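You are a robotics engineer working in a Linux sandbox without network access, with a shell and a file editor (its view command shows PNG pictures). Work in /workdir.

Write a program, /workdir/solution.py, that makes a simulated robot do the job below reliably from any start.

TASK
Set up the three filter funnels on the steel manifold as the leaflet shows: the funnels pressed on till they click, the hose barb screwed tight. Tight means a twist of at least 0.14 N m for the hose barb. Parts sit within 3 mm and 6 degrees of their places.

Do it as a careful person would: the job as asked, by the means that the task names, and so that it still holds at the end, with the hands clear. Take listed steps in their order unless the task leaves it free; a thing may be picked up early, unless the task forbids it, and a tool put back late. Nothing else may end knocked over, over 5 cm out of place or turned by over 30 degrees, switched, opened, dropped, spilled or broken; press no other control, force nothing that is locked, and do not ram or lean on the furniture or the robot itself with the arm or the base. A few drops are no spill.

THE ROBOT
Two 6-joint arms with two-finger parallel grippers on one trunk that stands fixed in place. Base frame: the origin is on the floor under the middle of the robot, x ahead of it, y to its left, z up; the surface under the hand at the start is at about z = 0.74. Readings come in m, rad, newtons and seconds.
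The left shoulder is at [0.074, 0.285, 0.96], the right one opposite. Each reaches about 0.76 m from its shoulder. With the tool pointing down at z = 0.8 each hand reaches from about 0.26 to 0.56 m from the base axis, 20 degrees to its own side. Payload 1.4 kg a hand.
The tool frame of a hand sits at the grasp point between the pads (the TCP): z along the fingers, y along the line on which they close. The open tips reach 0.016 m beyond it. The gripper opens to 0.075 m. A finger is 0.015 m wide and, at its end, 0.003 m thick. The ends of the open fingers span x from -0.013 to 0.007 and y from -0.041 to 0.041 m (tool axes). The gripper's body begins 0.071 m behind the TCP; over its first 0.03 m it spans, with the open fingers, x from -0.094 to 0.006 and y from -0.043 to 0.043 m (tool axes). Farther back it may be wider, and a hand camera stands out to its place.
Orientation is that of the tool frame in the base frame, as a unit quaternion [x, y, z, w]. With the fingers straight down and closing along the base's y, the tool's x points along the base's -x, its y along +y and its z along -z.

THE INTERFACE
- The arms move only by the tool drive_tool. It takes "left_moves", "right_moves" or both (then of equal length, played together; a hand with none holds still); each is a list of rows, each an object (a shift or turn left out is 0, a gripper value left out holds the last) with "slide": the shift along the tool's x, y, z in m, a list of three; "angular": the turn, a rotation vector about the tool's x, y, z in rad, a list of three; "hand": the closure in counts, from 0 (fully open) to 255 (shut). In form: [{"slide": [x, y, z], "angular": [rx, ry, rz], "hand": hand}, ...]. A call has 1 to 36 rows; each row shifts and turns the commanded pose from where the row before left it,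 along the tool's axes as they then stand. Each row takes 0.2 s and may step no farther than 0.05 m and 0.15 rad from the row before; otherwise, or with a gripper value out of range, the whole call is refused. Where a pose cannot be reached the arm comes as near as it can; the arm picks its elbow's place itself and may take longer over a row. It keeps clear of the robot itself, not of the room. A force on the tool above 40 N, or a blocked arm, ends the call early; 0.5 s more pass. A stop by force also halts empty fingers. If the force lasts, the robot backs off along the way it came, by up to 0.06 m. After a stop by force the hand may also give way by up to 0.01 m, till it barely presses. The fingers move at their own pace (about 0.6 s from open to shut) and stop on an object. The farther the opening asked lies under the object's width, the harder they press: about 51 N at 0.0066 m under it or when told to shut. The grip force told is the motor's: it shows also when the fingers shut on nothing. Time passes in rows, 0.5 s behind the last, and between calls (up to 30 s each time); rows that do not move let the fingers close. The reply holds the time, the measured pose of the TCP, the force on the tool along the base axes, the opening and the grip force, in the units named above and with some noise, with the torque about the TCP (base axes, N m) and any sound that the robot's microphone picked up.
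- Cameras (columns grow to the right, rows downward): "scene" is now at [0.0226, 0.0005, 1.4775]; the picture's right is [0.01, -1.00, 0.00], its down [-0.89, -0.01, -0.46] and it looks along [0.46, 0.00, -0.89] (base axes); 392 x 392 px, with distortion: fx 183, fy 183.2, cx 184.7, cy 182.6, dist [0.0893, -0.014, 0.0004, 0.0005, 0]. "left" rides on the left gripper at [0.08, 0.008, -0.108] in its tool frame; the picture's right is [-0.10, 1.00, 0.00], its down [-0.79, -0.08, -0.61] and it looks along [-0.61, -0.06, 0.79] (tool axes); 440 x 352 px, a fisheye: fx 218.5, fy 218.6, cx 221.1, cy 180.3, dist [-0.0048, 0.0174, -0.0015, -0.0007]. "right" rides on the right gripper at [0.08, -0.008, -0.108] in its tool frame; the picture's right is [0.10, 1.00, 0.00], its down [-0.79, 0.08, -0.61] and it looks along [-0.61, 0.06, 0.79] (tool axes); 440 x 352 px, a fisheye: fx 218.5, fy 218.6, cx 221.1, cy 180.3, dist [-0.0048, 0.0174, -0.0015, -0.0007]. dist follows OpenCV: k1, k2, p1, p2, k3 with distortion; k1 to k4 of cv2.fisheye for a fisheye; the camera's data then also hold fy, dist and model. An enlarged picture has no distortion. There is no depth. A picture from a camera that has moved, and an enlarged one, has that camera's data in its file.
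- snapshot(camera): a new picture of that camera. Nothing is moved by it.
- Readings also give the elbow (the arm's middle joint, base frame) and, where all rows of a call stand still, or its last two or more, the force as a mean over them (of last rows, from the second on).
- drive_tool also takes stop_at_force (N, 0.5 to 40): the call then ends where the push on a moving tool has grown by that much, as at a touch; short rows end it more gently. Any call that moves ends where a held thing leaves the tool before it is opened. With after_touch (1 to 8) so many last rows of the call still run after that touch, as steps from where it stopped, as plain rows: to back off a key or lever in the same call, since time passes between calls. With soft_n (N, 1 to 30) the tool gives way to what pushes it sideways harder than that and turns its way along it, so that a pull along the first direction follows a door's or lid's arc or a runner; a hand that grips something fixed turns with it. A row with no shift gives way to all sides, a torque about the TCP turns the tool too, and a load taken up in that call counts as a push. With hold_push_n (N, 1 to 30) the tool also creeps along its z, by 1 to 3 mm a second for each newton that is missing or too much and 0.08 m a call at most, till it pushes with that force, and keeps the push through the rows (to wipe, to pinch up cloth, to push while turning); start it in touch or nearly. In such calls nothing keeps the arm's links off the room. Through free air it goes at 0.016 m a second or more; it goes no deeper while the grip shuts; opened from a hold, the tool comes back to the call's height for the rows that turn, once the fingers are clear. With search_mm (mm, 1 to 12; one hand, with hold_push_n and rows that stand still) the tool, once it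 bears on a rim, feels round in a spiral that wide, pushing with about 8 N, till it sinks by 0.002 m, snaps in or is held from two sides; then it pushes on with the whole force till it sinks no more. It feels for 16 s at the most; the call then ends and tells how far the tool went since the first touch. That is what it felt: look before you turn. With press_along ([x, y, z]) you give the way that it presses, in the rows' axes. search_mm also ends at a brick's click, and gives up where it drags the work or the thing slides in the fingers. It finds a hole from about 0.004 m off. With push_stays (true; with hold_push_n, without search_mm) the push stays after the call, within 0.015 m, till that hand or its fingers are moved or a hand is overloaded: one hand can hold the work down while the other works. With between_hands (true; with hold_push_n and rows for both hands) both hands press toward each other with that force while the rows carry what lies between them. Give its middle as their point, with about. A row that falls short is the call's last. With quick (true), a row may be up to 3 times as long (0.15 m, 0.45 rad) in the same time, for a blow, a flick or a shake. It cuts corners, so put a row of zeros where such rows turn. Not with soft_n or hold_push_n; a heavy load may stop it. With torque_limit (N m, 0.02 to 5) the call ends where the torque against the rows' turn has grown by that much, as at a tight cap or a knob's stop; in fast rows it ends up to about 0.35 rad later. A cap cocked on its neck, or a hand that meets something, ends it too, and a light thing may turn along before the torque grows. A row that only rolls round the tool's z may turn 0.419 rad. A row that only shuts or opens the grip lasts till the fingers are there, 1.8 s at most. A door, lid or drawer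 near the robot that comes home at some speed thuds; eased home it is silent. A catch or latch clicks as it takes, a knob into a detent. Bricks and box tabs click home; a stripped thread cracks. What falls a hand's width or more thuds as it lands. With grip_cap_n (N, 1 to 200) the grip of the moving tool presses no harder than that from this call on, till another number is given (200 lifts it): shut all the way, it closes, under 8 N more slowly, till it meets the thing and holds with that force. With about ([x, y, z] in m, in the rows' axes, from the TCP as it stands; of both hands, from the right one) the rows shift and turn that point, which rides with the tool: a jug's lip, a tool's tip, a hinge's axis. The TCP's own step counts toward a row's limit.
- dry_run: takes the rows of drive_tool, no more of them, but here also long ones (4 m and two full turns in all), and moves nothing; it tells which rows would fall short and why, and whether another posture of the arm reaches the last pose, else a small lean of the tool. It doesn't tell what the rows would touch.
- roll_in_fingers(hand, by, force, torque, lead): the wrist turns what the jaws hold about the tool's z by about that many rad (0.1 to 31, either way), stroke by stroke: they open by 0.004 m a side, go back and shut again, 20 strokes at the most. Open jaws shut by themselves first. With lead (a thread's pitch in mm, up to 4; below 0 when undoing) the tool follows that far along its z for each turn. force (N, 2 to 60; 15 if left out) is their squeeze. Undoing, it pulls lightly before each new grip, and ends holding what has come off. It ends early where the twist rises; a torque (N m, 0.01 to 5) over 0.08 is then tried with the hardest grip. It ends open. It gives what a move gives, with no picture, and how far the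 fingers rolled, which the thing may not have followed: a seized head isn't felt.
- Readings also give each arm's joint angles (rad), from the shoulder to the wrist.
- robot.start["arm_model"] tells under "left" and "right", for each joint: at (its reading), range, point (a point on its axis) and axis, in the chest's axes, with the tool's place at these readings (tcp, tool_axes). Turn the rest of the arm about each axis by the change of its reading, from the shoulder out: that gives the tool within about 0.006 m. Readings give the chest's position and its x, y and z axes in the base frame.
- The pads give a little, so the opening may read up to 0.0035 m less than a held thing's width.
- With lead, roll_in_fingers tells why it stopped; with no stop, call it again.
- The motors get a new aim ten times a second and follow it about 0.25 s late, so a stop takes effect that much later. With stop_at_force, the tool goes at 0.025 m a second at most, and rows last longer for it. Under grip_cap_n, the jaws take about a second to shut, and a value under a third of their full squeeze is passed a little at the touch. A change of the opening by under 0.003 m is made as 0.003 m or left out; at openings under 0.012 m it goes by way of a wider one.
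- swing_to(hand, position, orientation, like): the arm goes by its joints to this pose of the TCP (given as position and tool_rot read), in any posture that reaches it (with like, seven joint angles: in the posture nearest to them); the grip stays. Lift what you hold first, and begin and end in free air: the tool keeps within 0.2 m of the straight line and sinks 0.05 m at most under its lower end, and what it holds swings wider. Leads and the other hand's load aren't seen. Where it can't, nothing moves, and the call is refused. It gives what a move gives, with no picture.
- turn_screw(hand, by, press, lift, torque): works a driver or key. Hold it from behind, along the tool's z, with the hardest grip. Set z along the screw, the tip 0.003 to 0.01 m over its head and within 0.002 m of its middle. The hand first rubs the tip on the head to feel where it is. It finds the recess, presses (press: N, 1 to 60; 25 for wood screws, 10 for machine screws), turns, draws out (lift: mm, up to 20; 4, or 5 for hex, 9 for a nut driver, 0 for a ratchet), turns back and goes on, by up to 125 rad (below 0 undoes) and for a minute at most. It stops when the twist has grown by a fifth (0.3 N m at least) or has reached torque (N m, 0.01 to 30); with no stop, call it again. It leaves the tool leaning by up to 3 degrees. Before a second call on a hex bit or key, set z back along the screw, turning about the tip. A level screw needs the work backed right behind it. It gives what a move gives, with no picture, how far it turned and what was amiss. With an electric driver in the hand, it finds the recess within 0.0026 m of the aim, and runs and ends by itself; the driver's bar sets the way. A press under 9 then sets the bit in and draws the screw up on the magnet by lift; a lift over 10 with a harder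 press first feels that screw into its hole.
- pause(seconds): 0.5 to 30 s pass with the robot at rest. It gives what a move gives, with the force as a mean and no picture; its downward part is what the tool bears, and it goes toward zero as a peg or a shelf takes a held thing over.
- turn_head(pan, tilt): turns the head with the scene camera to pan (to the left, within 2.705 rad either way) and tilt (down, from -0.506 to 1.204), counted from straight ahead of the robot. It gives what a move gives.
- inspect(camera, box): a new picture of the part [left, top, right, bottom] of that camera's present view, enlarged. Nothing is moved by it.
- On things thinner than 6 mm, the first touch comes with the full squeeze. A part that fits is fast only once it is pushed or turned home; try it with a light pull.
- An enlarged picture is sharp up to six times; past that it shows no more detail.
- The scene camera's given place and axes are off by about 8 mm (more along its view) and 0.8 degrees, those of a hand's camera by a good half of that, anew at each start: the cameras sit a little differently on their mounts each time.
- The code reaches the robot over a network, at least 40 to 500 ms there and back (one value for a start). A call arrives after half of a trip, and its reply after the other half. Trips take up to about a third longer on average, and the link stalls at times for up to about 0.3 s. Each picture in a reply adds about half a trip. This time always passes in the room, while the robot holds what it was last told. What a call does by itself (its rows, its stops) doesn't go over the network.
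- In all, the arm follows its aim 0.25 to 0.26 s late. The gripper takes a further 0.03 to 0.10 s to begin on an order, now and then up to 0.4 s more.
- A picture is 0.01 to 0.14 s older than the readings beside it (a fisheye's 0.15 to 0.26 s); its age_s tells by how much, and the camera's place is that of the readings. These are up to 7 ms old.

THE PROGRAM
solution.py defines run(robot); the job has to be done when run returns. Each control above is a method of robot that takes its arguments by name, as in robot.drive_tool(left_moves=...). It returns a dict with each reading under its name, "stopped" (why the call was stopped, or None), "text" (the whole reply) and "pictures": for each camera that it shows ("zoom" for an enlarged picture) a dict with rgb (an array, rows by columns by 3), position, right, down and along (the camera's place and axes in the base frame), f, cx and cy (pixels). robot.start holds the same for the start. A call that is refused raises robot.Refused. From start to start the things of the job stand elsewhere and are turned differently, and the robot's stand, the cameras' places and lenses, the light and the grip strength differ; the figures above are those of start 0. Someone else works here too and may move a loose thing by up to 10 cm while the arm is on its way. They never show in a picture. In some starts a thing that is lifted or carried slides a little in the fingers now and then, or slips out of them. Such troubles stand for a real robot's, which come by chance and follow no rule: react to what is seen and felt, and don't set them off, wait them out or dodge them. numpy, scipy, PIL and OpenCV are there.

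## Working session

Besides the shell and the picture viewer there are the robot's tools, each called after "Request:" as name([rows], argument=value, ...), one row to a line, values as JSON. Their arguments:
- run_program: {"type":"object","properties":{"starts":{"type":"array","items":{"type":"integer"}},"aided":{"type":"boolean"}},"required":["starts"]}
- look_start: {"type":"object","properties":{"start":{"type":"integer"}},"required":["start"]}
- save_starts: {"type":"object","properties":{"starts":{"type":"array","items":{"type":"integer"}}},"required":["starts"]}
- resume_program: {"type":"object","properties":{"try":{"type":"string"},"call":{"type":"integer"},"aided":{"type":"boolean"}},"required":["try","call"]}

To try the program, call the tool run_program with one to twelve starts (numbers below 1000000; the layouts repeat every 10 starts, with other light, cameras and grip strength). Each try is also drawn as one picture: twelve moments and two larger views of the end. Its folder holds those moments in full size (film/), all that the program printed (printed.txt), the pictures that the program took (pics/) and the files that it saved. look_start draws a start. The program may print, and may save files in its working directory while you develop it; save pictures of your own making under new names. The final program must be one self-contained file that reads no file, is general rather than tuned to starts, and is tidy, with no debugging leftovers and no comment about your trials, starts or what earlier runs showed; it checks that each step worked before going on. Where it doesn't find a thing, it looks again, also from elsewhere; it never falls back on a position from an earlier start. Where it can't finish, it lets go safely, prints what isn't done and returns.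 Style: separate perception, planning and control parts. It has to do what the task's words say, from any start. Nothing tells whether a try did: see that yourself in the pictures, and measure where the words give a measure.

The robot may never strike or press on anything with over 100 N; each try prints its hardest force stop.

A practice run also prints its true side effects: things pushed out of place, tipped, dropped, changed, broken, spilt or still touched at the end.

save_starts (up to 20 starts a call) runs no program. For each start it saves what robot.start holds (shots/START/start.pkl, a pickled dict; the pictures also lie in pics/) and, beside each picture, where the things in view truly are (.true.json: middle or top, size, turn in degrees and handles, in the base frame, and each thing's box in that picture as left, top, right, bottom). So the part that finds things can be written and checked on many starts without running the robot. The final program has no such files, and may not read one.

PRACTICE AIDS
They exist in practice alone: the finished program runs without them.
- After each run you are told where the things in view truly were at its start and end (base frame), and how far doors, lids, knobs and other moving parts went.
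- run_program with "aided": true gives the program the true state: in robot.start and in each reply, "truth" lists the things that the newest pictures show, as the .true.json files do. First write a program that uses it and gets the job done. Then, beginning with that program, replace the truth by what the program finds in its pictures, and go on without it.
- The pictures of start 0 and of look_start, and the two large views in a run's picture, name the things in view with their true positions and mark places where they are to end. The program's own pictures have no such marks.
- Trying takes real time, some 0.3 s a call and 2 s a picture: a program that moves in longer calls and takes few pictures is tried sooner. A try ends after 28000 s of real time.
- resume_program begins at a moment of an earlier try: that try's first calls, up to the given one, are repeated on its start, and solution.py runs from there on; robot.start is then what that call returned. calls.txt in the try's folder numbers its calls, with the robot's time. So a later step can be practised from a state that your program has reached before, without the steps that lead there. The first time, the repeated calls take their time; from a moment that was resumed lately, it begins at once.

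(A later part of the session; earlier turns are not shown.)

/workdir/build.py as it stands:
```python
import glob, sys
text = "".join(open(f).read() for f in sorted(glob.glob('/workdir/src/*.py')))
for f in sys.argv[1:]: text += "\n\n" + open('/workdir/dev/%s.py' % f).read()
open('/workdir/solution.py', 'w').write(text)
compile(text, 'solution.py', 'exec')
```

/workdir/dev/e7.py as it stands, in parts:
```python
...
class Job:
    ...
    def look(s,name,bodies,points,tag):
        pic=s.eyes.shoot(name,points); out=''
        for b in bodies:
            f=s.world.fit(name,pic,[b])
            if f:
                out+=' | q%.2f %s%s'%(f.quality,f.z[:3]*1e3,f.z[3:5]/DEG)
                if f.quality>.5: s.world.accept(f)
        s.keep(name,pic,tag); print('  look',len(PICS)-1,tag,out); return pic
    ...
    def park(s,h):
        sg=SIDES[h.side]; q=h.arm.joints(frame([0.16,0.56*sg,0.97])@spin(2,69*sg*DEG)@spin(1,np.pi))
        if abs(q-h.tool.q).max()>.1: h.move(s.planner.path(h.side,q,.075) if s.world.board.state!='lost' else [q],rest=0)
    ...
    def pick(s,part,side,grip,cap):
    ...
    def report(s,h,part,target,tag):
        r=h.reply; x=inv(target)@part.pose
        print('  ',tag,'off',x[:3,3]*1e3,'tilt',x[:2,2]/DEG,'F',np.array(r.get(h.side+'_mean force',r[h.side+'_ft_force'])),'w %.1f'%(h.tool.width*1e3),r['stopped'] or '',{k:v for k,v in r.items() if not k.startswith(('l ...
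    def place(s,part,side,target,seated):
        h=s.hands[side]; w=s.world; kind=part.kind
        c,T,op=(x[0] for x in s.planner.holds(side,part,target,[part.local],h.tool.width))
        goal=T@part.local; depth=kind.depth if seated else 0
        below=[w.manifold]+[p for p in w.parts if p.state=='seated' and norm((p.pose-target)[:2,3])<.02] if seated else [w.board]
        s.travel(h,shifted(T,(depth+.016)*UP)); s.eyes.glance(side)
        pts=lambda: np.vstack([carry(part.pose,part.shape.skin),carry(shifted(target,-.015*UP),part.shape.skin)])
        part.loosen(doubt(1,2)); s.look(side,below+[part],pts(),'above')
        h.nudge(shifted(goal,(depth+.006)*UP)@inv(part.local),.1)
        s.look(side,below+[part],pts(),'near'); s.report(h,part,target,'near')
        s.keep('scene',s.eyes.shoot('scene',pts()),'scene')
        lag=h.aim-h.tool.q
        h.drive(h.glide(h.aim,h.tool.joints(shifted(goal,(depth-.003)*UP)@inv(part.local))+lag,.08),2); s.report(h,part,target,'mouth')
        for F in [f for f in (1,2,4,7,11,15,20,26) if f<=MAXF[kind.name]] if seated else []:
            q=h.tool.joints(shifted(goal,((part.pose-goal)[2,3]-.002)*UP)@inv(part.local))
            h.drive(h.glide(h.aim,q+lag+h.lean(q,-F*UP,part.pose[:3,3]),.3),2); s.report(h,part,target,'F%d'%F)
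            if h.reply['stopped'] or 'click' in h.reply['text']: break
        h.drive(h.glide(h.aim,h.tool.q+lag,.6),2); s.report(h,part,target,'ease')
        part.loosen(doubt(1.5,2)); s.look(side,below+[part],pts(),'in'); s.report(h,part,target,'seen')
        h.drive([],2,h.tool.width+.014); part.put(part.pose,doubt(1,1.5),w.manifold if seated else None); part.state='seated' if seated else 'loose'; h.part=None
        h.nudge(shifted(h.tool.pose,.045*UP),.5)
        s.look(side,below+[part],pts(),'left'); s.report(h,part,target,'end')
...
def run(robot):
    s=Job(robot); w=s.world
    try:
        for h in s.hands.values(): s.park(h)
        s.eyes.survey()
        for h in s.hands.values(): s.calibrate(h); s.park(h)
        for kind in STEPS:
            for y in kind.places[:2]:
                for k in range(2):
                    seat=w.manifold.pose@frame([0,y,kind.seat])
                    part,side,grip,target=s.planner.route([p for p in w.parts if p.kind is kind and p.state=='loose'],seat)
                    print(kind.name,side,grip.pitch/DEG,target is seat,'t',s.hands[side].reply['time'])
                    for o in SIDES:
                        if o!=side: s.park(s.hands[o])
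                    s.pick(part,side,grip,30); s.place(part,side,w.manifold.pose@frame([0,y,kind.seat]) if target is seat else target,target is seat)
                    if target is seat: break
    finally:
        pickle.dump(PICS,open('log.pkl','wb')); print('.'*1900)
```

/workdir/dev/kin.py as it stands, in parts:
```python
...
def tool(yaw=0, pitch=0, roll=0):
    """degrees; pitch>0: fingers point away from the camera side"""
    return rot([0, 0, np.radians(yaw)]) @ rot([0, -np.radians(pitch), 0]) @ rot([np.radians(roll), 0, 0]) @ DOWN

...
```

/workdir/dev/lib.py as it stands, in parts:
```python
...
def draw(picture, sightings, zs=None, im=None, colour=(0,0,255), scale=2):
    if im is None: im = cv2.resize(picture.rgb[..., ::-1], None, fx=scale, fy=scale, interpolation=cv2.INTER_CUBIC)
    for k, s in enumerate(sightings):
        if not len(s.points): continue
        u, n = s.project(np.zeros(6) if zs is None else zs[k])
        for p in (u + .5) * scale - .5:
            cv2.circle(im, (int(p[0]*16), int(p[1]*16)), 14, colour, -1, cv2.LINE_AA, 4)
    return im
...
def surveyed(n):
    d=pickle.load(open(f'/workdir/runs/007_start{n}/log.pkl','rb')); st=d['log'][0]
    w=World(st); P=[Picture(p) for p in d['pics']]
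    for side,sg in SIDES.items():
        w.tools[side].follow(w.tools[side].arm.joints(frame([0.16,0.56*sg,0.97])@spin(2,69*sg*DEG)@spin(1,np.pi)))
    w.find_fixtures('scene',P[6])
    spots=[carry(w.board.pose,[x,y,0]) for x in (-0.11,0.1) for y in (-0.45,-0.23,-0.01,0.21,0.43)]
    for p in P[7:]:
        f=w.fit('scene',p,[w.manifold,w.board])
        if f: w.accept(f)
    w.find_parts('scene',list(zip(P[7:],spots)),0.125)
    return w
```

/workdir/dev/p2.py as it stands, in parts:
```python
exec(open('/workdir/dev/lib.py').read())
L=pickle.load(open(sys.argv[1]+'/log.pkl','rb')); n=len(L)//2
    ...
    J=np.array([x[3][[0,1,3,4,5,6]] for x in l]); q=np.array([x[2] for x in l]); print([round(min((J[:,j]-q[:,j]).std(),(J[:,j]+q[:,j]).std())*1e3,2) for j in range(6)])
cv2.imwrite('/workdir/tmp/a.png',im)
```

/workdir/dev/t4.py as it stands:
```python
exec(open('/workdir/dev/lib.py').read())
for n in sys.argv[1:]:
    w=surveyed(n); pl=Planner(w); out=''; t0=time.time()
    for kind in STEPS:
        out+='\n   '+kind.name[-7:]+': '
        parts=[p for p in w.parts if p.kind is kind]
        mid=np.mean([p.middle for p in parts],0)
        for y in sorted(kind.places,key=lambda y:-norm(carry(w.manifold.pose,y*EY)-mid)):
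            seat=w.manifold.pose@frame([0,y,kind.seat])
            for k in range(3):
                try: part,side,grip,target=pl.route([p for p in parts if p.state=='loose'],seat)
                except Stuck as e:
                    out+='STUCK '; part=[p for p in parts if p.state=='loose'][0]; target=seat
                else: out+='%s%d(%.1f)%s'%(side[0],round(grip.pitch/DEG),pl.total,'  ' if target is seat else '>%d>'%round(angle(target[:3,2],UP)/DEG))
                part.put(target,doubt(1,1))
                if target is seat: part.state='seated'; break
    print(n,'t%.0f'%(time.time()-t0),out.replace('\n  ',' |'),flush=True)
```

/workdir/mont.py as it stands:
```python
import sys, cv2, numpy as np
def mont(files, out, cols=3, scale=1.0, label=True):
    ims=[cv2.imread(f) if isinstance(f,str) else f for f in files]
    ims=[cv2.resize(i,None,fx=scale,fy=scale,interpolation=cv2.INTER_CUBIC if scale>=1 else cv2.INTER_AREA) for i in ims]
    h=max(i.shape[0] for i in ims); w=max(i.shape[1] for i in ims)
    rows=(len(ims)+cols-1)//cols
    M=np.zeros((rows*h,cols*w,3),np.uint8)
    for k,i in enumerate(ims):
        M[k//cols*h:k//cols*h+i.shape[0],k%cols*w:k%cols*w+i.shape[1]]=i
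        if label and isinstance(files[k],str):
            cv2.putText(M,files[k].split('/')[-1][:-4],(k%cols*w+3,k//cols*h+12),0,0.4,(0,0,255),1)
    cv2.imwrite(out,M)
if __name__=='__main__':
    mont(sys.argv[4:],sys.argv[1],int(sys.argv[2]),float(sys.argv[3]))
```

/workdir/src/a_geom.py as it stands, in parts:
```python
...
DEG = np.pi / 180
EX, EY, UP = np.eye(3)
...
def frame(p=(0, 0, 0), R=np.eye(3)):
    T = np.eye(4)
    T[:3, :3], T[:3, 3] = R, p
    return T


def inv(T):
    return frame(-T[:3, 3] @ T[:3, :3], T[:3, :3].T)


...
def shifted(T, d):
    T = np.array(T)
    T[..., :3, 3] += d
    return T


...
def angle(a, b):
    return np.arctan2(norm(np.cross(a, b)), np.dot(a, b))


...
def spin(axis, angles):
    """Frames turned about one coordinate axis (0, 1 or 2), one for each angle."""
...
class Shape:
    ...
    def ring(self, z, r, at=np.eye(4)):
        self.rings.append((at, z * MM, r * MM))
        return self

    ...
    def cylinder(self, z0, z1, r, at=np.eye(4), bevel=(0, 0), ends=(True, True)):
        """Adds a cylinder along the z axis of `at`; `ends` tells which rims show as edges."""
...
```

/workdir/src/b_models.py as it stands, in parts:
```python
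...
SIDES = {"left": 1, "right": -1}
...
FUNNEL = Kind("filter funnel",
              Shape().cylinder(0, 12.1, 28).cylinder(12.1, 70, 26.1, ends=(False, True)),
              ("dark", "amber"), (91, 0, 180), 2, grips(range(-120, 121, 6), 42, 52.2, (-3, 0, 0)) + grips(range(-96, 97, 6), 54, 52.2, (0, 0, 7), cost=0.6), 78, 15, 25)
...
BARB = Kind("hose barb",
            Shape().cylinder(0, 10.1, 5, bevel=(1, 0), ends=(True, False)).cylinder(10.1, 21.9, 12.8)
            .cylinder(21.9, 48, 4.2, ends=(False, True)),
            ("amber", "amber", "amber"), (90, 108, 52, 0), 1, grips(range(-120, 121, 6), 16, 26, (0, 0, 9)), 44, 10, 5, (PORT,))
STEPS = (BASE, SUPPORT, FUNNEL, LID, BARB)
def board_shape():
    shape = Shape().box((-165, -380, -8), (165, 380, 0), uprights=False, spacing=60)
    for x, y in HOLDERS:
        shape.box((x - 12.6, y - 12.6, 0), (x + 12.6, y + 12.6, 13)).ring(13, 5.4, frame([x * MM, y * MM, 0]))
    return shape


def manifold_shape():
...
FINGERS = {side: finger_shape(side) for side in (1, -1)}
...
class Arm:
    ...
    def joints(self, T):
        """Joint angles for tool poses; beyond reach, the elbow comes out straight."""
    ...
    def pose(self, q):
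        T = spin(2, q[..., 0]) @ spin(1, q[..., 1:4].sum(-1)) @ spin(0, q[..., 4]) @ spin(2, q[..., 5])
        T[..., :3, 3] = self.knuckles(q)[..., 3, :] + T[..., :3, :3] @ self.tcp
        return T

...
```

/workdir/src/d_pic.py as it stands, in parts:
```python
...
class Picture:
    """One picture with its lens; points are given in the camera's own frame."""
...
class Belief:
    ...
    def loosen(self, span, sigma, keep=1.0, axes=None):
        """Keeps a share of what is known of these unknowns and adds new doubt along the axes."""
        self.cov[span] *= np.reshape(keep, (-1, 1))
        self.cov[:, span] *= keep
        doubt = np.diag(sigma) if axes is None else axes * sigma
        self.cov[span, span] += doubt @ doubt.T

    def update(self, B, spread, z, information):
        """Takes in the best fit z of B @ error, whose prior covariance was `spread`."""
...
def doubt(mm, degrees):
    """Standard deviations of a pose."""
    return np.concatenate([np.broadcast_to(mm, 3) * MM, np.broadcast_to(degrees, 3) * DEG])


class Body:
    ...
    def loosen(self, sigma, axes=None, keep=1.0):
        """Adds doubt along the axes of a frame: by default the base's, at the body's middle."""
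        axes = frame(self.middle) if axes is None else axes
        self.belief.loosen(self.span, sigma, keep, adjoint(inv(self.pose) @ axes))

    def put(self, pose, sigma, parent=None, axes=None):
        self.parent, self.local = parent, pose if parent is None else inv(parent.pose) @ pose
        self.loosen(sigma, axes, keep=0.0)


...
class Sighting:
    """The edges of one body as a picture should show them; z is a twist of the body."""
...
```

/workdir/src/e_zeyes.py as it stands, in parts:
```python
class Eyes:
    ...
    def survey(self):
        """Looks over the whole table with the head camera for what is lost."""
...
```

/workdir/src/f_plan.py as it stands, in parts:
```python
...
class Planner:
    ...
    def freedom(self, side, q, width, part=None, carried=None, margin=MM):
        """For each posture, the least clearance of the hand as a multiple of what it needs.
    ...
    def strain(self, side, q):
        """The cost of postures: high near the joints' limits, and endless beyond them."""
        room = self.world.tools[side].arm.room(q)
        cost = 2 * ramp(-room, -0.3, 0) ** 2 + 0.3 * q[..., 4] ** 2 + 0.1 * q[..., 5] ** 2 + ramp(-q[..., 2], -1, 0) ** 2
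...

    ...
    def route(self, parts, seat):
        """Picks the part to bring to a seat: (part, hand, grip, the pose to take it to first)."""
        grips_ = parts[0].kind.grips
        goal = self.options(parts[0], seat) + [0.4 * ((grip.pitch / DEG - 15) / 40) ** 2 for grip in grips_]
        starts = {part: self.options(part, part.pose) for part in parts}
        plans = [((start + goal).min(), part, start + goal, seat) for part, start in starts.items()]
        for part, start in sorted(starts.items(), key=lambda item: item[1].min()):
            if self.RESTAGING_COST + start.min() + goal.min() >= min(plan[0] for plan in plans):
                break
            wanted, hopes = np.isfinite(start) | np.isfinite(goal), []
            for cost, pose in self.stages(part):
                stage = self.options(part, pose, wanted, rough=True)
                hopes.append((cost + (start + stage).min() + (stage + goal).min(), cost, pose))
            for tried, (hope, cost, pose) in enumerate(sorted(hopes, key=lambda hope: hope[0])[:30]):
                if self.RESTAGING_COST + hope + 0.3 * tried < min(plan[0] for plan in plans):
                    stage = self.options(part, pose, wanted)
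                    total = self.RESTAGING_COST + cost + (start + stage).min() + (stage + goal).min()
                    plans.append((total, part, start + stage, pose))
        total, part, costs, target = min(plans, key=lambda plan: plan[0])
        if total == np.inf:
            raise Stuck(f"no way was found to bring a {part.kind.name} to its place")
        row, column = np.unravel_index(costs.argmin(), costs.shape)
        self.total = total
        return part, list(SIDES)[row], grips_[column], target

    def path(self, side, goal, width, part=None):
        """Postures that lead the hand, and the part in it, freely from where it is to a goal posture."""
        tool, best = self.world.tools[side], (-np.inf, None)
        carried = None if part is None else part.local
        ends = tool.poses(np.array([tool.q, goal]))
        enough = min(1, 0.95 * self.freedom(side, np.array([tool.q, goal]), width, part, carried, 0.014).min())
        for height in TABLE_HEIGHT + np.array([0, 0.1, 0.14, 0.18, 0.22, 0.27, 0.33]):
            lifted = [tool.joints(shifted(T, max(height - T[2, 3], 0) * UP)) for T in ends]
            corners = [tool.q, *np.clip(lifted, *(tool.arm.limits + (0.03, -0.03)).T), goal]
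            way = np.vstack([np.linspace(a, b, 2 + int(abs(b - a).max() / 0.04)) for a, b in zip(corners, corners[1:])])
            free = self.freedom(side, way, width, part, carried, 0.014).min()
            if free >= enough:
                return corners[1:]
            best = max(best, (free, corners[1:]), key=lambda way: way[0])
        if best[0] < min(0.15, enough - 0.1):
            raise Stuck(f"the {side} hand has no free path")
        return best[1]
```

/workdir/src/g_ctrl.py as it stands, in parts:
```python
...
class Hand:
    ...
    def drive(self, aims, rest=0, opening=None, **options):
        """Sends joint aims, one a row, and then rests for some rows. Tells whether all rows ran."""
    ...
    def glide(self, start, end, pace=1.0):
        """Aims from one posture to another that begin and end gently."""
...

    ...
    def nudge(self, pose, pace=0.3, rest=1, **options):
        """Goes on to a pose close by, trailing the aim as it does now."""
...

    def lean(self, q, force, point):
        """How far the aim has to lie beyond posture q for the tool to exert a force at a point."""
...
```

```bash
cd /workdir; grep -v '^\.\.\.\.' runs/011_start4/printed.txt | cut -c1-190
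```

```text
  look 0 fingers  | q0.94 [3.1 2.3 0.3][-0.1  0.1]
glance True
glance True
glance True
  look 1 fingers  | q0.97 [-2.4  0.7 -1.5][0.4 0.3]
glance True
glance True
glance True
filter base right 14.999999999999998 True t 42.1
  look 2 hover  | q0.76 [-0.5  1.0  0.8][1.0 0.4]
  at grasp [ 0.3 -0.5 -1.0]
  width 0.0529 26.5
  look 3 lifted  | q0.77 [ 2.5 -0.6  0.4][-1.1 -1.0]
  look 4 above  | q0.80 [-0.2  0.6  0.3][-0.1 -0.0] | q0.82 [0.1 0.3 0.0][0.2 0.1]
  look 5 near  | q0.87 [-0.5  0.9  0.2][ 0.0 -0.1] | q0.81 [-0.0 -0.0  0.0][-0.1 -0.1]
   near off [ 0.1 -0.3 23.8] tilt [ 0.1 -0.0] F [-0.5  0.1 -0.5] w 52.9  
   mouth off [ 0.7  0.0 13.7] tilt [ 0.0 -0.1] F [ 0.4 -0.1  0.4] w 52.9  
   F1 off [-0.2 -0.3  7.1] tilt [0.4 0.1] F [ 0.4  0.2 -0.7] w 52.9  
   F2 off [-0.4 -0.1  0.1] tilt [0.2 0.2] F [-0.3  0.0  0.5] w 52.9  
   F4 off [-0.4 -0.3 -0.5] tilt [0.0 0.1] F [ 0.1 -0.5  7.3] w 52.9  
   F7 off [-0.6 -0.6 -0.9] tilt [0.0 0.2] F [-1.1 -0.8  8.4] w 52.9  
   F11 off [-0.7 -0.9 -1.5] tilt [0.2 0.3] F [-1.3 -0.4 12.7] w 52.9  
   F15 off [-1.1 -1.6 -1.9] tilt [0.2 0.3] F [-1.3 -0.9 17.3] w 52.9  
   ease off [-0.2 -0.4 -0.2] tilt [-0.1  0.2] F [-1.2 -0.6  0.7] w 52.9  
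  look 7 in  | q0.93 [ 0.1 -0.1  0.0][ 0.0 -0.0] | q0.81 [-0.8 -0.2  0.7][0.1 0.7]
   seen off [-1.4 -0.8  0.7] tilt [0.6 0.2] F [-1.2 -0.6  0.7] w 52.9  
  look 8 left  | q0.92 [0.3 0.2 0.2][ 0.0 -0.0] | q0.86 [-0.1  0.3  0.2][ 0.3 -0.2]
   end off [-1.1 -0.4  0.6] tilt [ 0.5 -0.2] F [-0.5  0.0 -1.4] w 67.0  
filter base right 25.0 True t 73.8
  look 9 hover  | q0.82 [0.1 0.4 0.5][-0.3 -0.4]
  at grasp [ 1.7 -0.6  0.9]
  width 0.0525 27.3
  look 10 lifted  | q0.71 [ 0.7 -1.3  0.8][-0.7  0.8]
  look 11 above  | q0.85 [-0.1  0.4  0.4][-0.0 -0.0] | q0.81 [ 0.1  0.2 -0.2][0.3 0.4]
  look 12 near  | q0.84 [-0.6  0.8  0.4][0.1 0.1] | q0.79 [0.1 0.0 0.0][-0.0  0.0]
   near off [-0.5 -2.5 21.5] tilt [0.3 0.2] F [-0.6  1.2 -0.1] w 52.2  
   mouth off [ 1.2  0.1 16.1] tilt [-0.0 -0.0] F [ 0.0 -0.6 -0.3] w 52.2  
   F1 off [-1.1 -1.0 11.0] tilt [0.2 0.3] F [ 0.2  0.2 -0.1] w 52.2  
   F2 off [-1.2 -1.3  3.9] tilt [0.3 0.4] F [0.5 0.0 0.0] w 52.2  
   F4 off [-1.1 -1.9 -0.1] tilt [0.3 0.5] F [0.2 0.6 6.7] w 52.2  
   F7 off [-1.0 -2.7 -1.4] tilt [0.2 0.6] F [-1.6 -0.9 11.3] w 52.2  
   F11 off [-1.2 -2.8 -1.6] tilt [0.0 0.6] F [-2.1 -0.7 12.7] w 52.2  
   F15 off [-1.5 -2.8 -2.1] tilt [0.0 0.7] F [-2.1 -1.2 18.9] w 52.2  
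   ease off [-0.1 -0.2  0.4] tilt [-0.5  0.3] F [0.1 0.0 1.3] w 52.2  
  look 14 in  | q0.87 [-0.3 -0.0  0.3][-0.0  0.1] | q0.73 [-0.3  0.1  0.1][0.2 0.6]
   seen off [-0.4 -0.5  0.2] tilt [0.0 0.4] F [0.1 0.0 1.3] w 52.2  
  look 15 left  | q0.83 [-0.2 -0.0  0.0][0.0 0.0] | q0.86 [0.3 0.3 0.1][0.3 0.3]
   end off [-0.4 -0.2  0.2] tilt [0.4 0.3] F [ 0.2 -0.2 -0.6] w 65.9  
filter support right 14.999999999999998 True t 106.3
  look 16 hover  | q0.98 [-0.5  0.1  0.5][-1.0  0.3]
confirm True 0.17945946241909339
  at grasp [-1.3  0.3 -1.0]
  width 0.0389 26.8
  look 17 lifted  | q0.90 [-0.7  1.5  0.4][-0.1 -0.5]
  look 18 above  | q0.68 [ 0.3 -0.1  0.2][-0.0 -0.0] | q0.84 [0.1 0.4 0.2][-0.5  0.4] | q0.88 [ 0.1  0.1 -0.1][-0.1 -0.0]
  look 19 near  | q0.75 [0.1 0.1 0.1][ 0.0 -0.0] | q0.85 [-0.1  0.4  0.1][-0.5  0.3] | q0.93 [ 0.0  0.1 -0.1][0.0 0.0]
   near off [-0.2  0.1 19.6] tilt [-0.2  0.0] F [-0.2 -0.5 -0.9] w 38.5  
   mouth off [-0.0 -0.0  8.6] tilt [0.0 0.1] F [ 0.0 -0.2  0.2] w 38.5  
   F1 off [-0.8 -0.4  2.9] tilt [0.6 0.3] F [-0.3 -0.2  0.2] w 38.5  
   F2 off [-1.0 -0.1  2.5] tilt [0.4 0.2] F [-0.2  0.5  5.2] w 38.5  
   F4 off [-1.0 -0.3  2.3] tilt [0.1 0.1] F [-0.1  0.5  7.1] w 38.5  
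   F7 off [-1.3 -0.6  1.6] tilt [0.5 0.3] F [-1.1 -0.1  9.1] w 38.5  
   F11 off [-1.2 -0.9  1.1] tilt [0.1 0.2] F [-0.6  0.8 15.6] w 38.5  
   ease off [-0.4 -0.2  2.5] tilt [0.0 0.1] F [-0.6 -0.2  3.6] w 38.5  
  look 21 in  | q0.79 [0.1 0.1 0.1][ 0.0 -0.0] | q0.86 [ 0.1 -0.3  0.1][0.1 0.3] | q0.95 [-0.0  0.1  0.0][0.0 0.0]
   seen off [-0.9 -0.4  2.5] tilt [0.1 0.1] F [-0.6 -0.2  3.6] w 38.5  
  look 22 left  | q0.67 [0.3 0.6 0.3][ 0.1 -0.1] | q0.87 [ 0.1 -0.2  0.0][0.1 0.1] | q0.98 [ 0.2 -0.4 -1.4][-0.1 -0.1]
   end off [-0.5 -0.3  1.4] tilt [-0.1  0.2] F [-0.5  0.3 -0.6] w 52.5  
filter support right 25.0 True t 136.9
  look 23 hover  | q0.99 [-0.1  0.2  0.5][-0.8 -0.2]
confirm True 0.3593598926432675
  at grasp [ 0.4 -1.1 -0.0]
  width 0.0389 28.8
  look 24 lifted  | q0.86 [1.1 0.0 0.4][0.4 0.0]
  look 25 above  | q0.78 [-0.0  0.3  0.2][-0.0 -0.0] | q0.88 [0.2 0.3 0.2][-0.1  0.1] | q0.78 [ 0.2  0.1 -0.2][-0.2 -0.1]
  look 26 near  | q0.81 [ 0.1 -0.4 -0.1][-0.0  0.0] | q0.82 [-0.0 -0.2 -0.1][0.0 0.3] | q0.88 [-0.0  0.0 -0.0][0.1 0.1]
   near off [-0.8  0.8 18.1] tilt [0.0 0.2] F [0.7 0.9 0.6] w 38.9  
   mouth off [ 0.2 -0.0  6.8] tilt [0.1 0.1] F [-1.0 -0.7 -0.1] w 38.9  
   F1 off [-0.3 -0.9  1.0] tilt [0.3 0.1] F [0.7 0.3 0.8] w 38.9  
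   F2 off [ 0.3 -0.4  0.6] tilt [ 0.0 -0.2] F [-0.2  0.3  5.1] w 38.9  
   F4 off [ 0.0 -0.5  0.2] tilt [ 0.1 -0.0] F [-0.9 -0.1  4.7] w 38.9  
   F7 off [-0.1 -0.7 -0.3] tilt [ 0.0 -0.1] F [-1.2 -0.7  8.7] w 38.9  
   F11 off [-0.3 -1.1 -0.9] tilt [ 0.0 -0.0] F [-1.0 -0.5 13.1] w 38.9  
   ease off [ 0.9 -0.3  0.8] tilt [-0.1 -0.5] F [-0.7  0.3  2.3] w 38.9  
  look 28 in  | q0.83 [-0.0 -0.1  0.1][-0.0  0.0] | q0.74 [-0.1 -0.4 -0.0][ 0.2 -0.0] | q0.85 [-0.1 -0.0  0.1][ 0.0 -0.0]
   seen off [ 0.6 -0.0  0.7] tilt [-0.2 -0.5] F [-0.7  0.3  2.3] w 38.9  
  look 29 left  | q0.85 [-0.1  0.4  0.1][0.0 0.0] | q0.80 [-0.2 -0.3  0.1][0.1 0.1] | q0.97 [-0.3 -0.8 -0.2][-0.4 -0.2]
   end off [ 0.4 -0.2  1.0] tilt [-0.2 -0.2] F [ 0.4  0.1 -1.1] w 52.9  
filter funnel right 54.0 True t 167.4
  look 30 hover  | q0.84 [-1.0  0.3  0.5][-0.2 -0.1]
  at grasp [0.4 1.2 0.1]
  width 0.0529 28.5
  look 31 lifted  | q0.70 [ 0.3 -0.3 -0.0][ 0.8 -0.1]
Traceback (most recent call last):
  File "solution.py", line 1321, in run
    s.pick(part,side,grip,30); s.place(part,side,w.manifold.pose@frame([0,y,kind.seat]) if target is seat else target,target is seat)
                               ~~~~~~~^^^^^^^^^^^^^^^^^^^^^^^^^^^^^^^^^^^^^^^^^^^^^^^^^^^^^^^^^^^^^^^^^^^^^^^^^^^^^^^^^^^^^^^^^^^^^^^
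  File "solution.py", line 1289, in place
    s.travel(h,shifted(T,(depth+.016)*UP)); s.eyes.glance(side)
    ~~~~~~~~^^^^^^^^^^^^^^^^^^^^^^^^^^^^^^
  File "solution.py", line 1255, in travel
    h.move(s.planner.path(h.side,h.tool.joints(shifted(pose,.012*UP)),max(h.tool.width,k.get('opening',0)),h.part)+[h.tool.joints(pose)],**k)
    ~~~~~~^^^^^^^^^^^^^^^^^^^^^^^^^^^^^^^^^^^^^^^^^^^^^^^^^^^^^^^^^^^^^^^^^^^^^^^^^^^^^^^^^^^^^^^^^^^^^^^^^^^^^^^^^^^^^^^^^^^^^^^^^^^^^^^^^^^
  File "solution.py", line 1224, in move
    raise Stuck(f"the {self.side} arm was stopped: {self.reply['stopped']}")
<run_path>.Stuck: the right arm was stopped: stopped in row 15 (right hand): the held thing left the tool; the commanded pose is now the measured one
```

```bash
cd /workdir && cat > dev/v1.py <<'EOF'
exec(open('/workdir/dev/lib.py').read())
# v1.py run cols scale idx...   (negative scale: no overlay)
P=pickle.load(open(glob.glob('/workdir/runs/%s*'%sys.argv[1])[0]+'/log.pkl','rb'))
SH={k.name:k.shape for k in STEPS}; SH.update(manifold=manifold_shape(),board=board_shape())
sc=float(sys.argv[3]); ims=[]
for i in sys.argv[4:]:
    d=P[int(i)]; p=Picture(dict(d,position=[0,0,0],right=EX,down=EY,along=UP))
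    fing=[(sh,T@frame(e*w/2*EY)) for T,w in d['tools'].values() for e,sh in FINGERS.items()]
    S=[Sighting(p,d['cam'],SH[n],T,[(SH[m],U) for m,_,U in d['things'] if U is not T and m!='board']+fing,7) for n,_,T in d['things']] if sc>0 else []
    im=draw(p,S,scale=abs(sc)); cv2.putText(im,'%s %s'%(i,d['tag']),(3,14),0,.5,(0,160,0),1); ims.append(im)
mont(ims,'/workdir/tmp/a.png',int(sys.argv[2]))
EOF
python3 dev/v1.py 011 4 1 2 5 6 8 16 19 20 22 26 29 30 31
```

```text
(no output)
```

View /workdir/tmp/a.png

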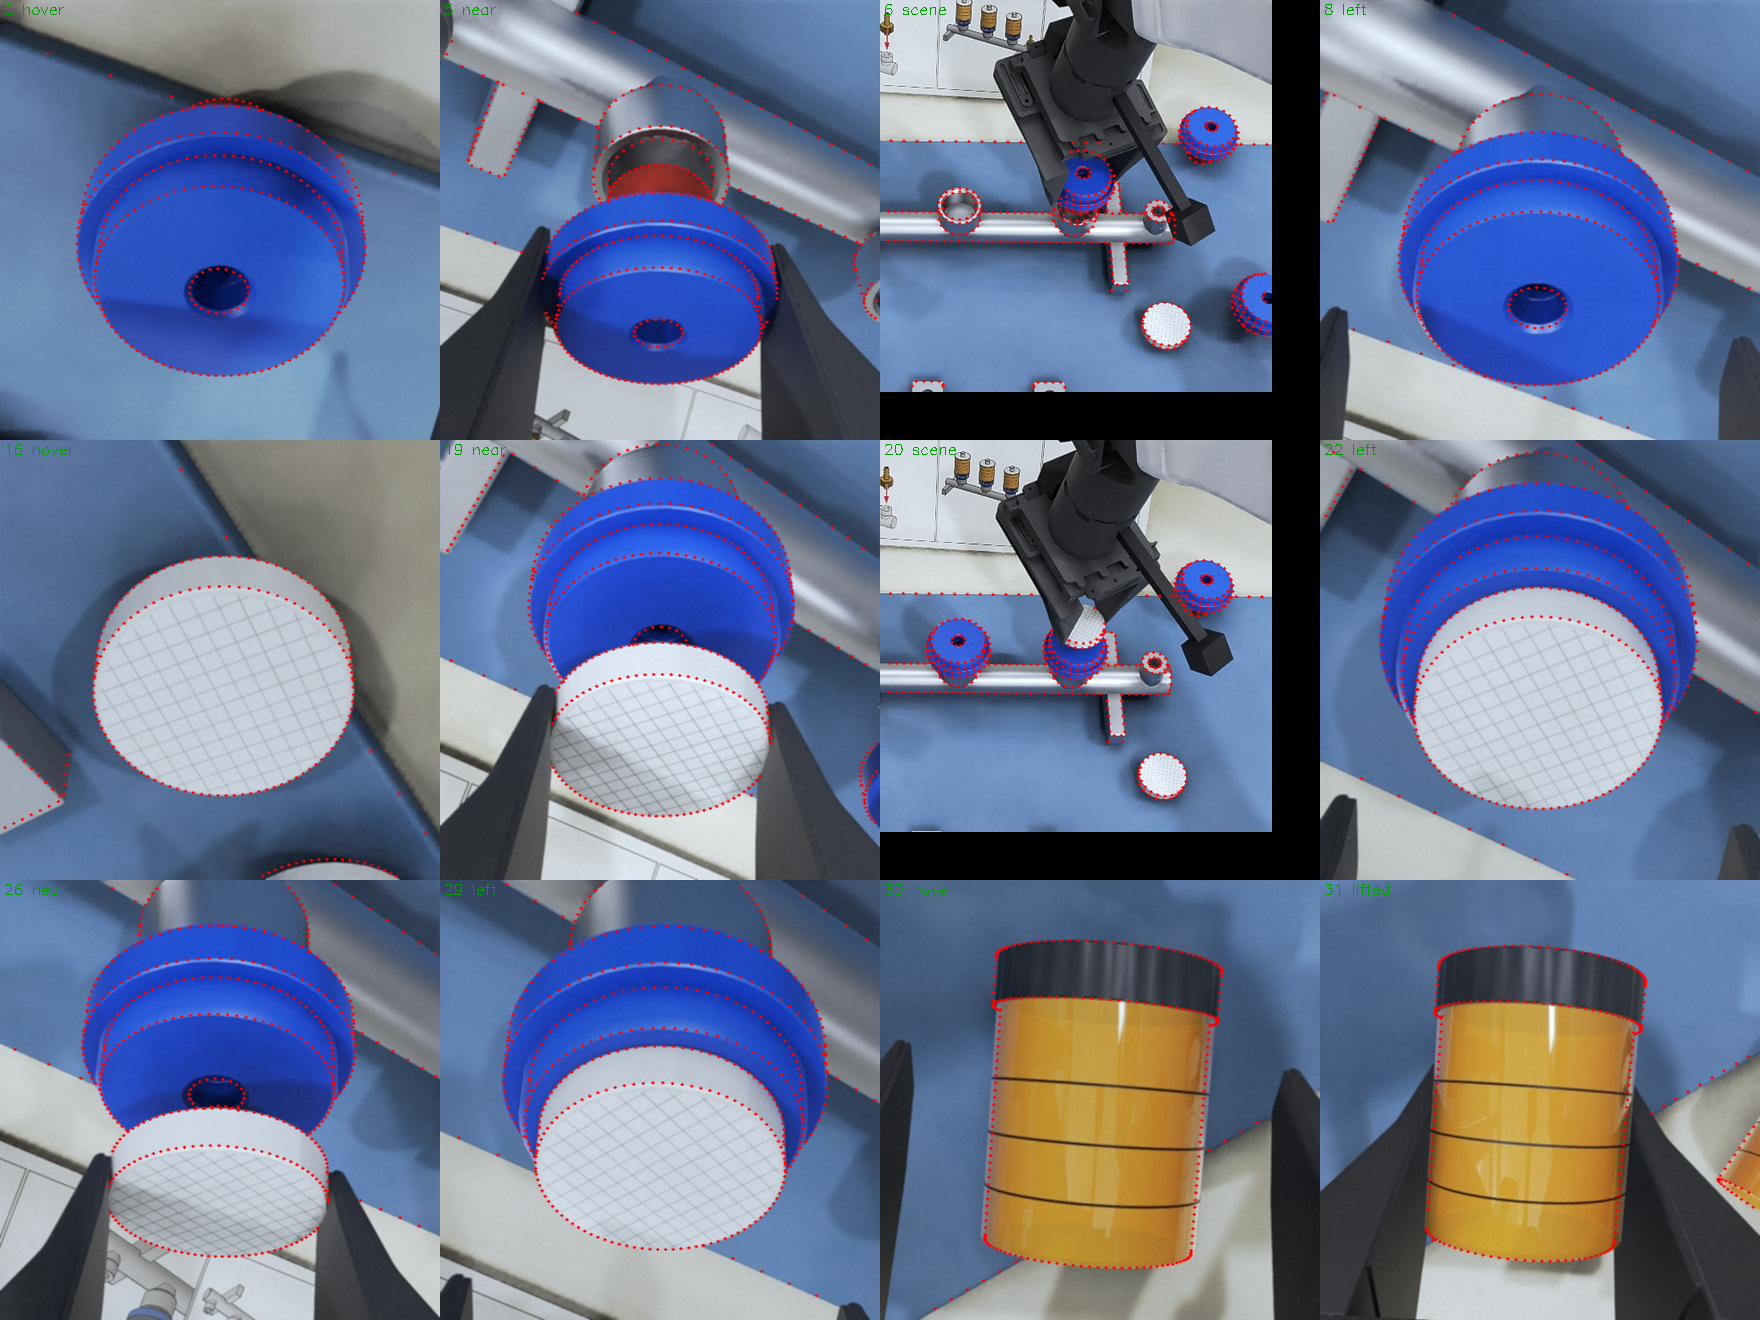

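```bash
cd /workdir && python3 - <<'EOF'
p='/workdir/src/f_plan.py'; s=open(p).read()
s=s.replace('''    def path(self, side''','''    def stroke(self, side, part, pose, local, width):
        """The longest free clockwise sweep of a hand round a part's axis: (first tool pose, angle)."""
        T = pose @ self.TURNS[::-1] @ inv(local)
        q = self.world.tools[side].joints(T)
        free = self.strain(side, q) < 2
        if free.any():
            free[free] = self.freedom(side, q[free], width, part) > 1.6
        free, q = np.tile(free, 2), np.tile(q, (2, 1))
        linked = free[1:] & free[:-1] & (abs(np.diff(q, axis=0)).max(1) < 0.5)
        steps = [np.append(linked[k:], False).argmin() for k in range(len(T))]
        return T[np.argmax(steps)], max(steps) * 2 * np.pi / len(T)

    def path(self, side''')
open(p,'w').write(s)
p='/workdir/dev/t4.py'; s=open(p).read()
s+='''    for side in SIDES: print('   ',side,{int(round(g.pitch/DEG)):int(a/DEG+.1) for g in BARB.grips for a in [pl.stroke(side,part,seat,g.local,.036)[1]] if a>0})
'''
s=s.replace("    print(n,'t%.0f'","    if 0: print(n,'t%.0f'")
open('/workdir/dev/t5.py','w').write(s)
EOF
export OMP_NUM_THREADS=1; python3 dev/t5.py 0 1  > tmp/o1 2>&1 & python3 dev/t5.py 5 7 > tmp/o2 2>&1; wait; cat tmp/o1 tmp/o2
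```

```text
    left {60: 7}
    right {-60: 22, -54: 30, -48: 30, -42: 45, -36: 45, -30: 45, -24: 52, -18: 60, -12: 82, -6: 30, 0: 15, 42: 60, 48: 67, 54: 90, 60: 97}
    left {}
    right {-60: 30, -54: 37, -48: 37, -42: 45, -36: 52, -30: 52, -24: 67, -18: 75, -12: 97, -6: 30, 0: 15, 42: 45, 48: 60, 54: 75, 60: 82}
    left {}
    right {-60: 7, -54: 7, -48: 7, -42: 15, -36: 15, -30: 15, -24: 15, -18: 7, 42: 30, 48: 45, 54: 67, 60: 82}
    left {}
    right {-36: 7, -30: 7, 42: 15, 48: 30, 54: 52, 60: 67}
```

```bash
cd /workdir && python3 - <<'EOF'
p='/workdir/src/f_plan.py'; s=open(p).read()
s=s.replace('''        starts = {part: self.options''','''        if parts[0].kind is BARB:
            sweeps = np.array([[self.stroke(side, parts[0], seat, grip.local, grip.width + 0.01)[1] for grip in grips_] for side in SIDES])
            goal = np.where(sweeps > 0.5 * sweeps.max(), 6 * (1 - sweeps / max(sweeps.max(), DEG)), np.inf)
        starts = {part: self.options''')
open(p,'w').write(s)
p='/workdir/src/b_models.py'; s=open(p).read()
s=s.replace("cylinder(12.1, 70, 26.1, ends=(False, True))","cylinder(12.1, 70, 27, ends=(False, True)).ring(28, 27.1).ring(41, 27.1).ring(54, 27.1)").replace("52.2","54")
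open(p,'w').write(s)
p='/workdir/dev/e7.py'; s=open(p).read()
s=s.replace("        goal=T@part.local;","        if kind is BARB and seated: T,sweep=s.planner.stroke(side,part,target,part.local,.036); print('sweep',sweep/DEG)\n        goal=T@part.local;")
s=s.replace("        h.drive(h.glide(h.aim,h.tool.q+lag,.6),2); s.report(h,part,target,'ease')\n","""        if kind is BARB and seated:
            L=part.local
            for n in range(22):
                z=(part.pose-goal)[2,3]
                Q=h.tool.joints(shifted(goal,z*UP)@spin(2,-np.linspace(0,sweep,int(sweep/.1)+2))@inv(part.local))
                A=[q+h.lean(q,-3*UP,goal[:3,3]) for q in Q]; A=h.glide(h.aim,A[0])+A[1:]; M=[]
                for a in np.array_split(A,2):
                    h.drive(list(a),2); r=h.reply
                    M.append(r[side+'_moment'][2]+np.cross((h.tool.pose-part.pose)[:3,3],r[side+'_ft_force'])[2])
                s.report(h,part,target,'M %.2f %.2f'%tuple(M))
                h.drive(h.glide(h.aim,Q[-1]),1); part.loosen(doubt(1,2)); s.look(side,below+[part],pts(),'turned'); print('   z %.1f'%((part.pose-goal)[2,3]*1e3))
                z=(part.pose-goal)[2,3]
                h.drive([],1,.036)
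                Q=h.tool.joints(shifted(goal,z*UP)@spin(2,-np.linspace(sweep,0,int(sweep/.1)+2))@inv(L))
                h.drive(h.glide(h.aim,Q[0])+list(Q[1:])); h.nudge(shifted(goal,z*UP)@inv(L))
                part.put(shifted(goal,z*UP),doubt(2,4),h.tool); 
                if n<3: s.look(side,below+[part],pts(),'free'); s.report(h,part,target,'free')
                h.drive([],2,0,grip_cap_n=15 if n<17 else 50)
                part.loosen(doubt(1,2)); s.look(side,below+[part],pts(),'grip')
        h.drive(h.glide(h.aim,h.tool.q+lag,.6),2); s.report(h,part,target,'ease')
""")
a=s.index("            for y in kind.places[:2]:"); b=s.index("    finally:")
s=s[:a]+'''            for y in kind.places[:1]:
                for k in range(4):
                    seat=w.manifold.pose@frame([0,y,kind.seat])
                    part,side,grip,target=s.planner.route([p for p in w.parts if p.kind is kind and p.state=='loose'],seat)
                    print(kind.name,side,grip.pitch/DEG,target is seat,'t',s.hands[side].reply['time'])
                    for o in SIDES:
                        if o!=side: s.park(s.hands[o])
                    try:
                        s.pick(part,side,grip,30); s.place(part,side,w.manifold.pose@frame([0,y,kind.seat]) if target is seat else target,target is seat)
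                    except Stuck as e:
                        print(e); h=s.hands[side]; h.part=None; part.state='lost'; part.put(part.pose,doubt(1,1)); s.park(h); s.eyes.survey(); print(part.state,part.middle*1e3,angle(part.pose[:3,2],UP)/DEG); continue
                    if target is seat: break
'''+s[b:]
s=s.replace("; print('.'*1900)","; print(' '*1900+'.')")
open(p,'w').write(s)
EOF
python3 build.py e7
```

```text
(no output)
```

Request:
run_program(starts=[4])

```text
start 4: the program ran to its end; ended at 580 s after 373 calls; force stops 0; side effects: none; picture: runs/012_start4/film.png
truly, at the start (base frame, m): filter base middle [0.579, -0.238, 0.769], turned -3.0 degrees; filter support middle [0.287, 0.09, 0.757], turned -77.0 degrees; funnel lid middle [0.492, 0.225, 0.76], turned -90.0 degrees; filter base middle [0.399, -0.263, 0.769], turned -90.0 degrees; filter support middle [0.271, 0.024, 0.757], turned 82.0 degrees; funnel lid middle [0.348, 0.372, 0.758], turned -2.0 degrees; filter base middle [0.27, -0.228, 0.769], turned -110.0 degrees; filter support middle [0.386, -0.181, 0.757], turned -101.0 degrees; funnel lid middle [0.267, 0.282, 0.76], turned 30.0 degrees; filter funnel middle [0.503, -0.441, 0.768], turned -153.0 degrees; filter funnel middle [0.409, -0.369, 0.776], turned -121.0 degrees; filter funnel middle [0.268, -0.334, 0.775], turned -80.0 degrees; hose barb middle [0.432, 0.37, 0.753], turned 19.0 degrees; steel manifold middle [0.477, -0.02, 0.778], turned -90.0 degrees; blue work board middle [0.427, -0.02, 0.75], turned -90.0 degrees
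truly, at the end (base frame, m): filter base middle [0.579, -0.238, 0.769], turned -3.0 degrees; filter support middle [0.287, 0.09, 0.757], turned -77.0 degrees; funnel lid middle [0.492, 0.225, 0.76], turned -90.0 degrees; filter base middle [0.48, -0.097, 0.811], turned -75.0 degrees; funnel lid middle [0.348, 0.373, 0.758], turned -2.0 degrees; filter base middle [0.27, -0.228, 0.769], turned -110.0 degrees; filter support middle [0.386, -0.181, 0.757], turned -101.0 degrees; funnel lid middle [0.48, -0.097, 0.901], turned 10.0 degrees; filter funnel middle [0.503, -0.441, 0.768], turned -153.0 degrees; filter funnel middle [0.48, -0.097, 0.86], turned -161.0 degrees; filter funnel middle [0.269, -0.339, 0.775], turned -83.0 degrees; hose barb middle [0.295, 0.214, 0.761], turned -91.0 degrees; steel manifold middle [0.479, -0.012, 0.778], turned -90.0 degrees; blue work board middle [0.427, -0.02, 0.75], turned -90.0 degrees; filter manifold leaflet middle [0.748, 0.012, 0.873], turned -94.0 degrees
.7] w 0.0  
  look 87 turned  | q0.31 [-0.3 -0.1 -0.7][-0.1  0.1] | q0.33 [-0.9 -0.9  6.2][-0.2  2.6]
   z -51.8
  look 88 grip  | q0.55 [ 0.7 -0.5  0.1][ 0.0 -0.0] | q0.21 [-0.0  0.7 -1.0][-0.4 -0.5]
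   ease off [  1.3   3.3 -52.4] tilt [-0.5 -0.6] F [-0.7 -0.2  0.6] w 0.0  
  look 89 in  | q0.60 [ 0.1 -0.1 -0.2][0.0 0.1] | q0.22 [ 0.4 -2.8  5.3][-0.7 -0.3]
   seen off [  1.3   3.3 -52.4] tilt [-0.5 -0.6] F [-0.7 -0.2  0.6] w 0.0  
  look 90 left  | q0.56 [0.5 0.2 0.5][-0.0 -0.2] | q0.09 [-0.0  0.1 -0.0][ 0.0 -0.0]
   end off [  0.8   3.6 -52.3] tilt [-0.3 -0.7] F [ 0.7 -0.4  0.0] w 14.1  
                                                                                                                                                                                                                                                                                                                                                                                                                                                                                                                                                                                                                                                                                                                                                                                                                                                                                                                                                                                                                                                                                                                                                                                                                                                                                                                                                                                                                                                                                                                                                                                                                                                                                                                                                                                                                                                                                                                                                                            .
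```

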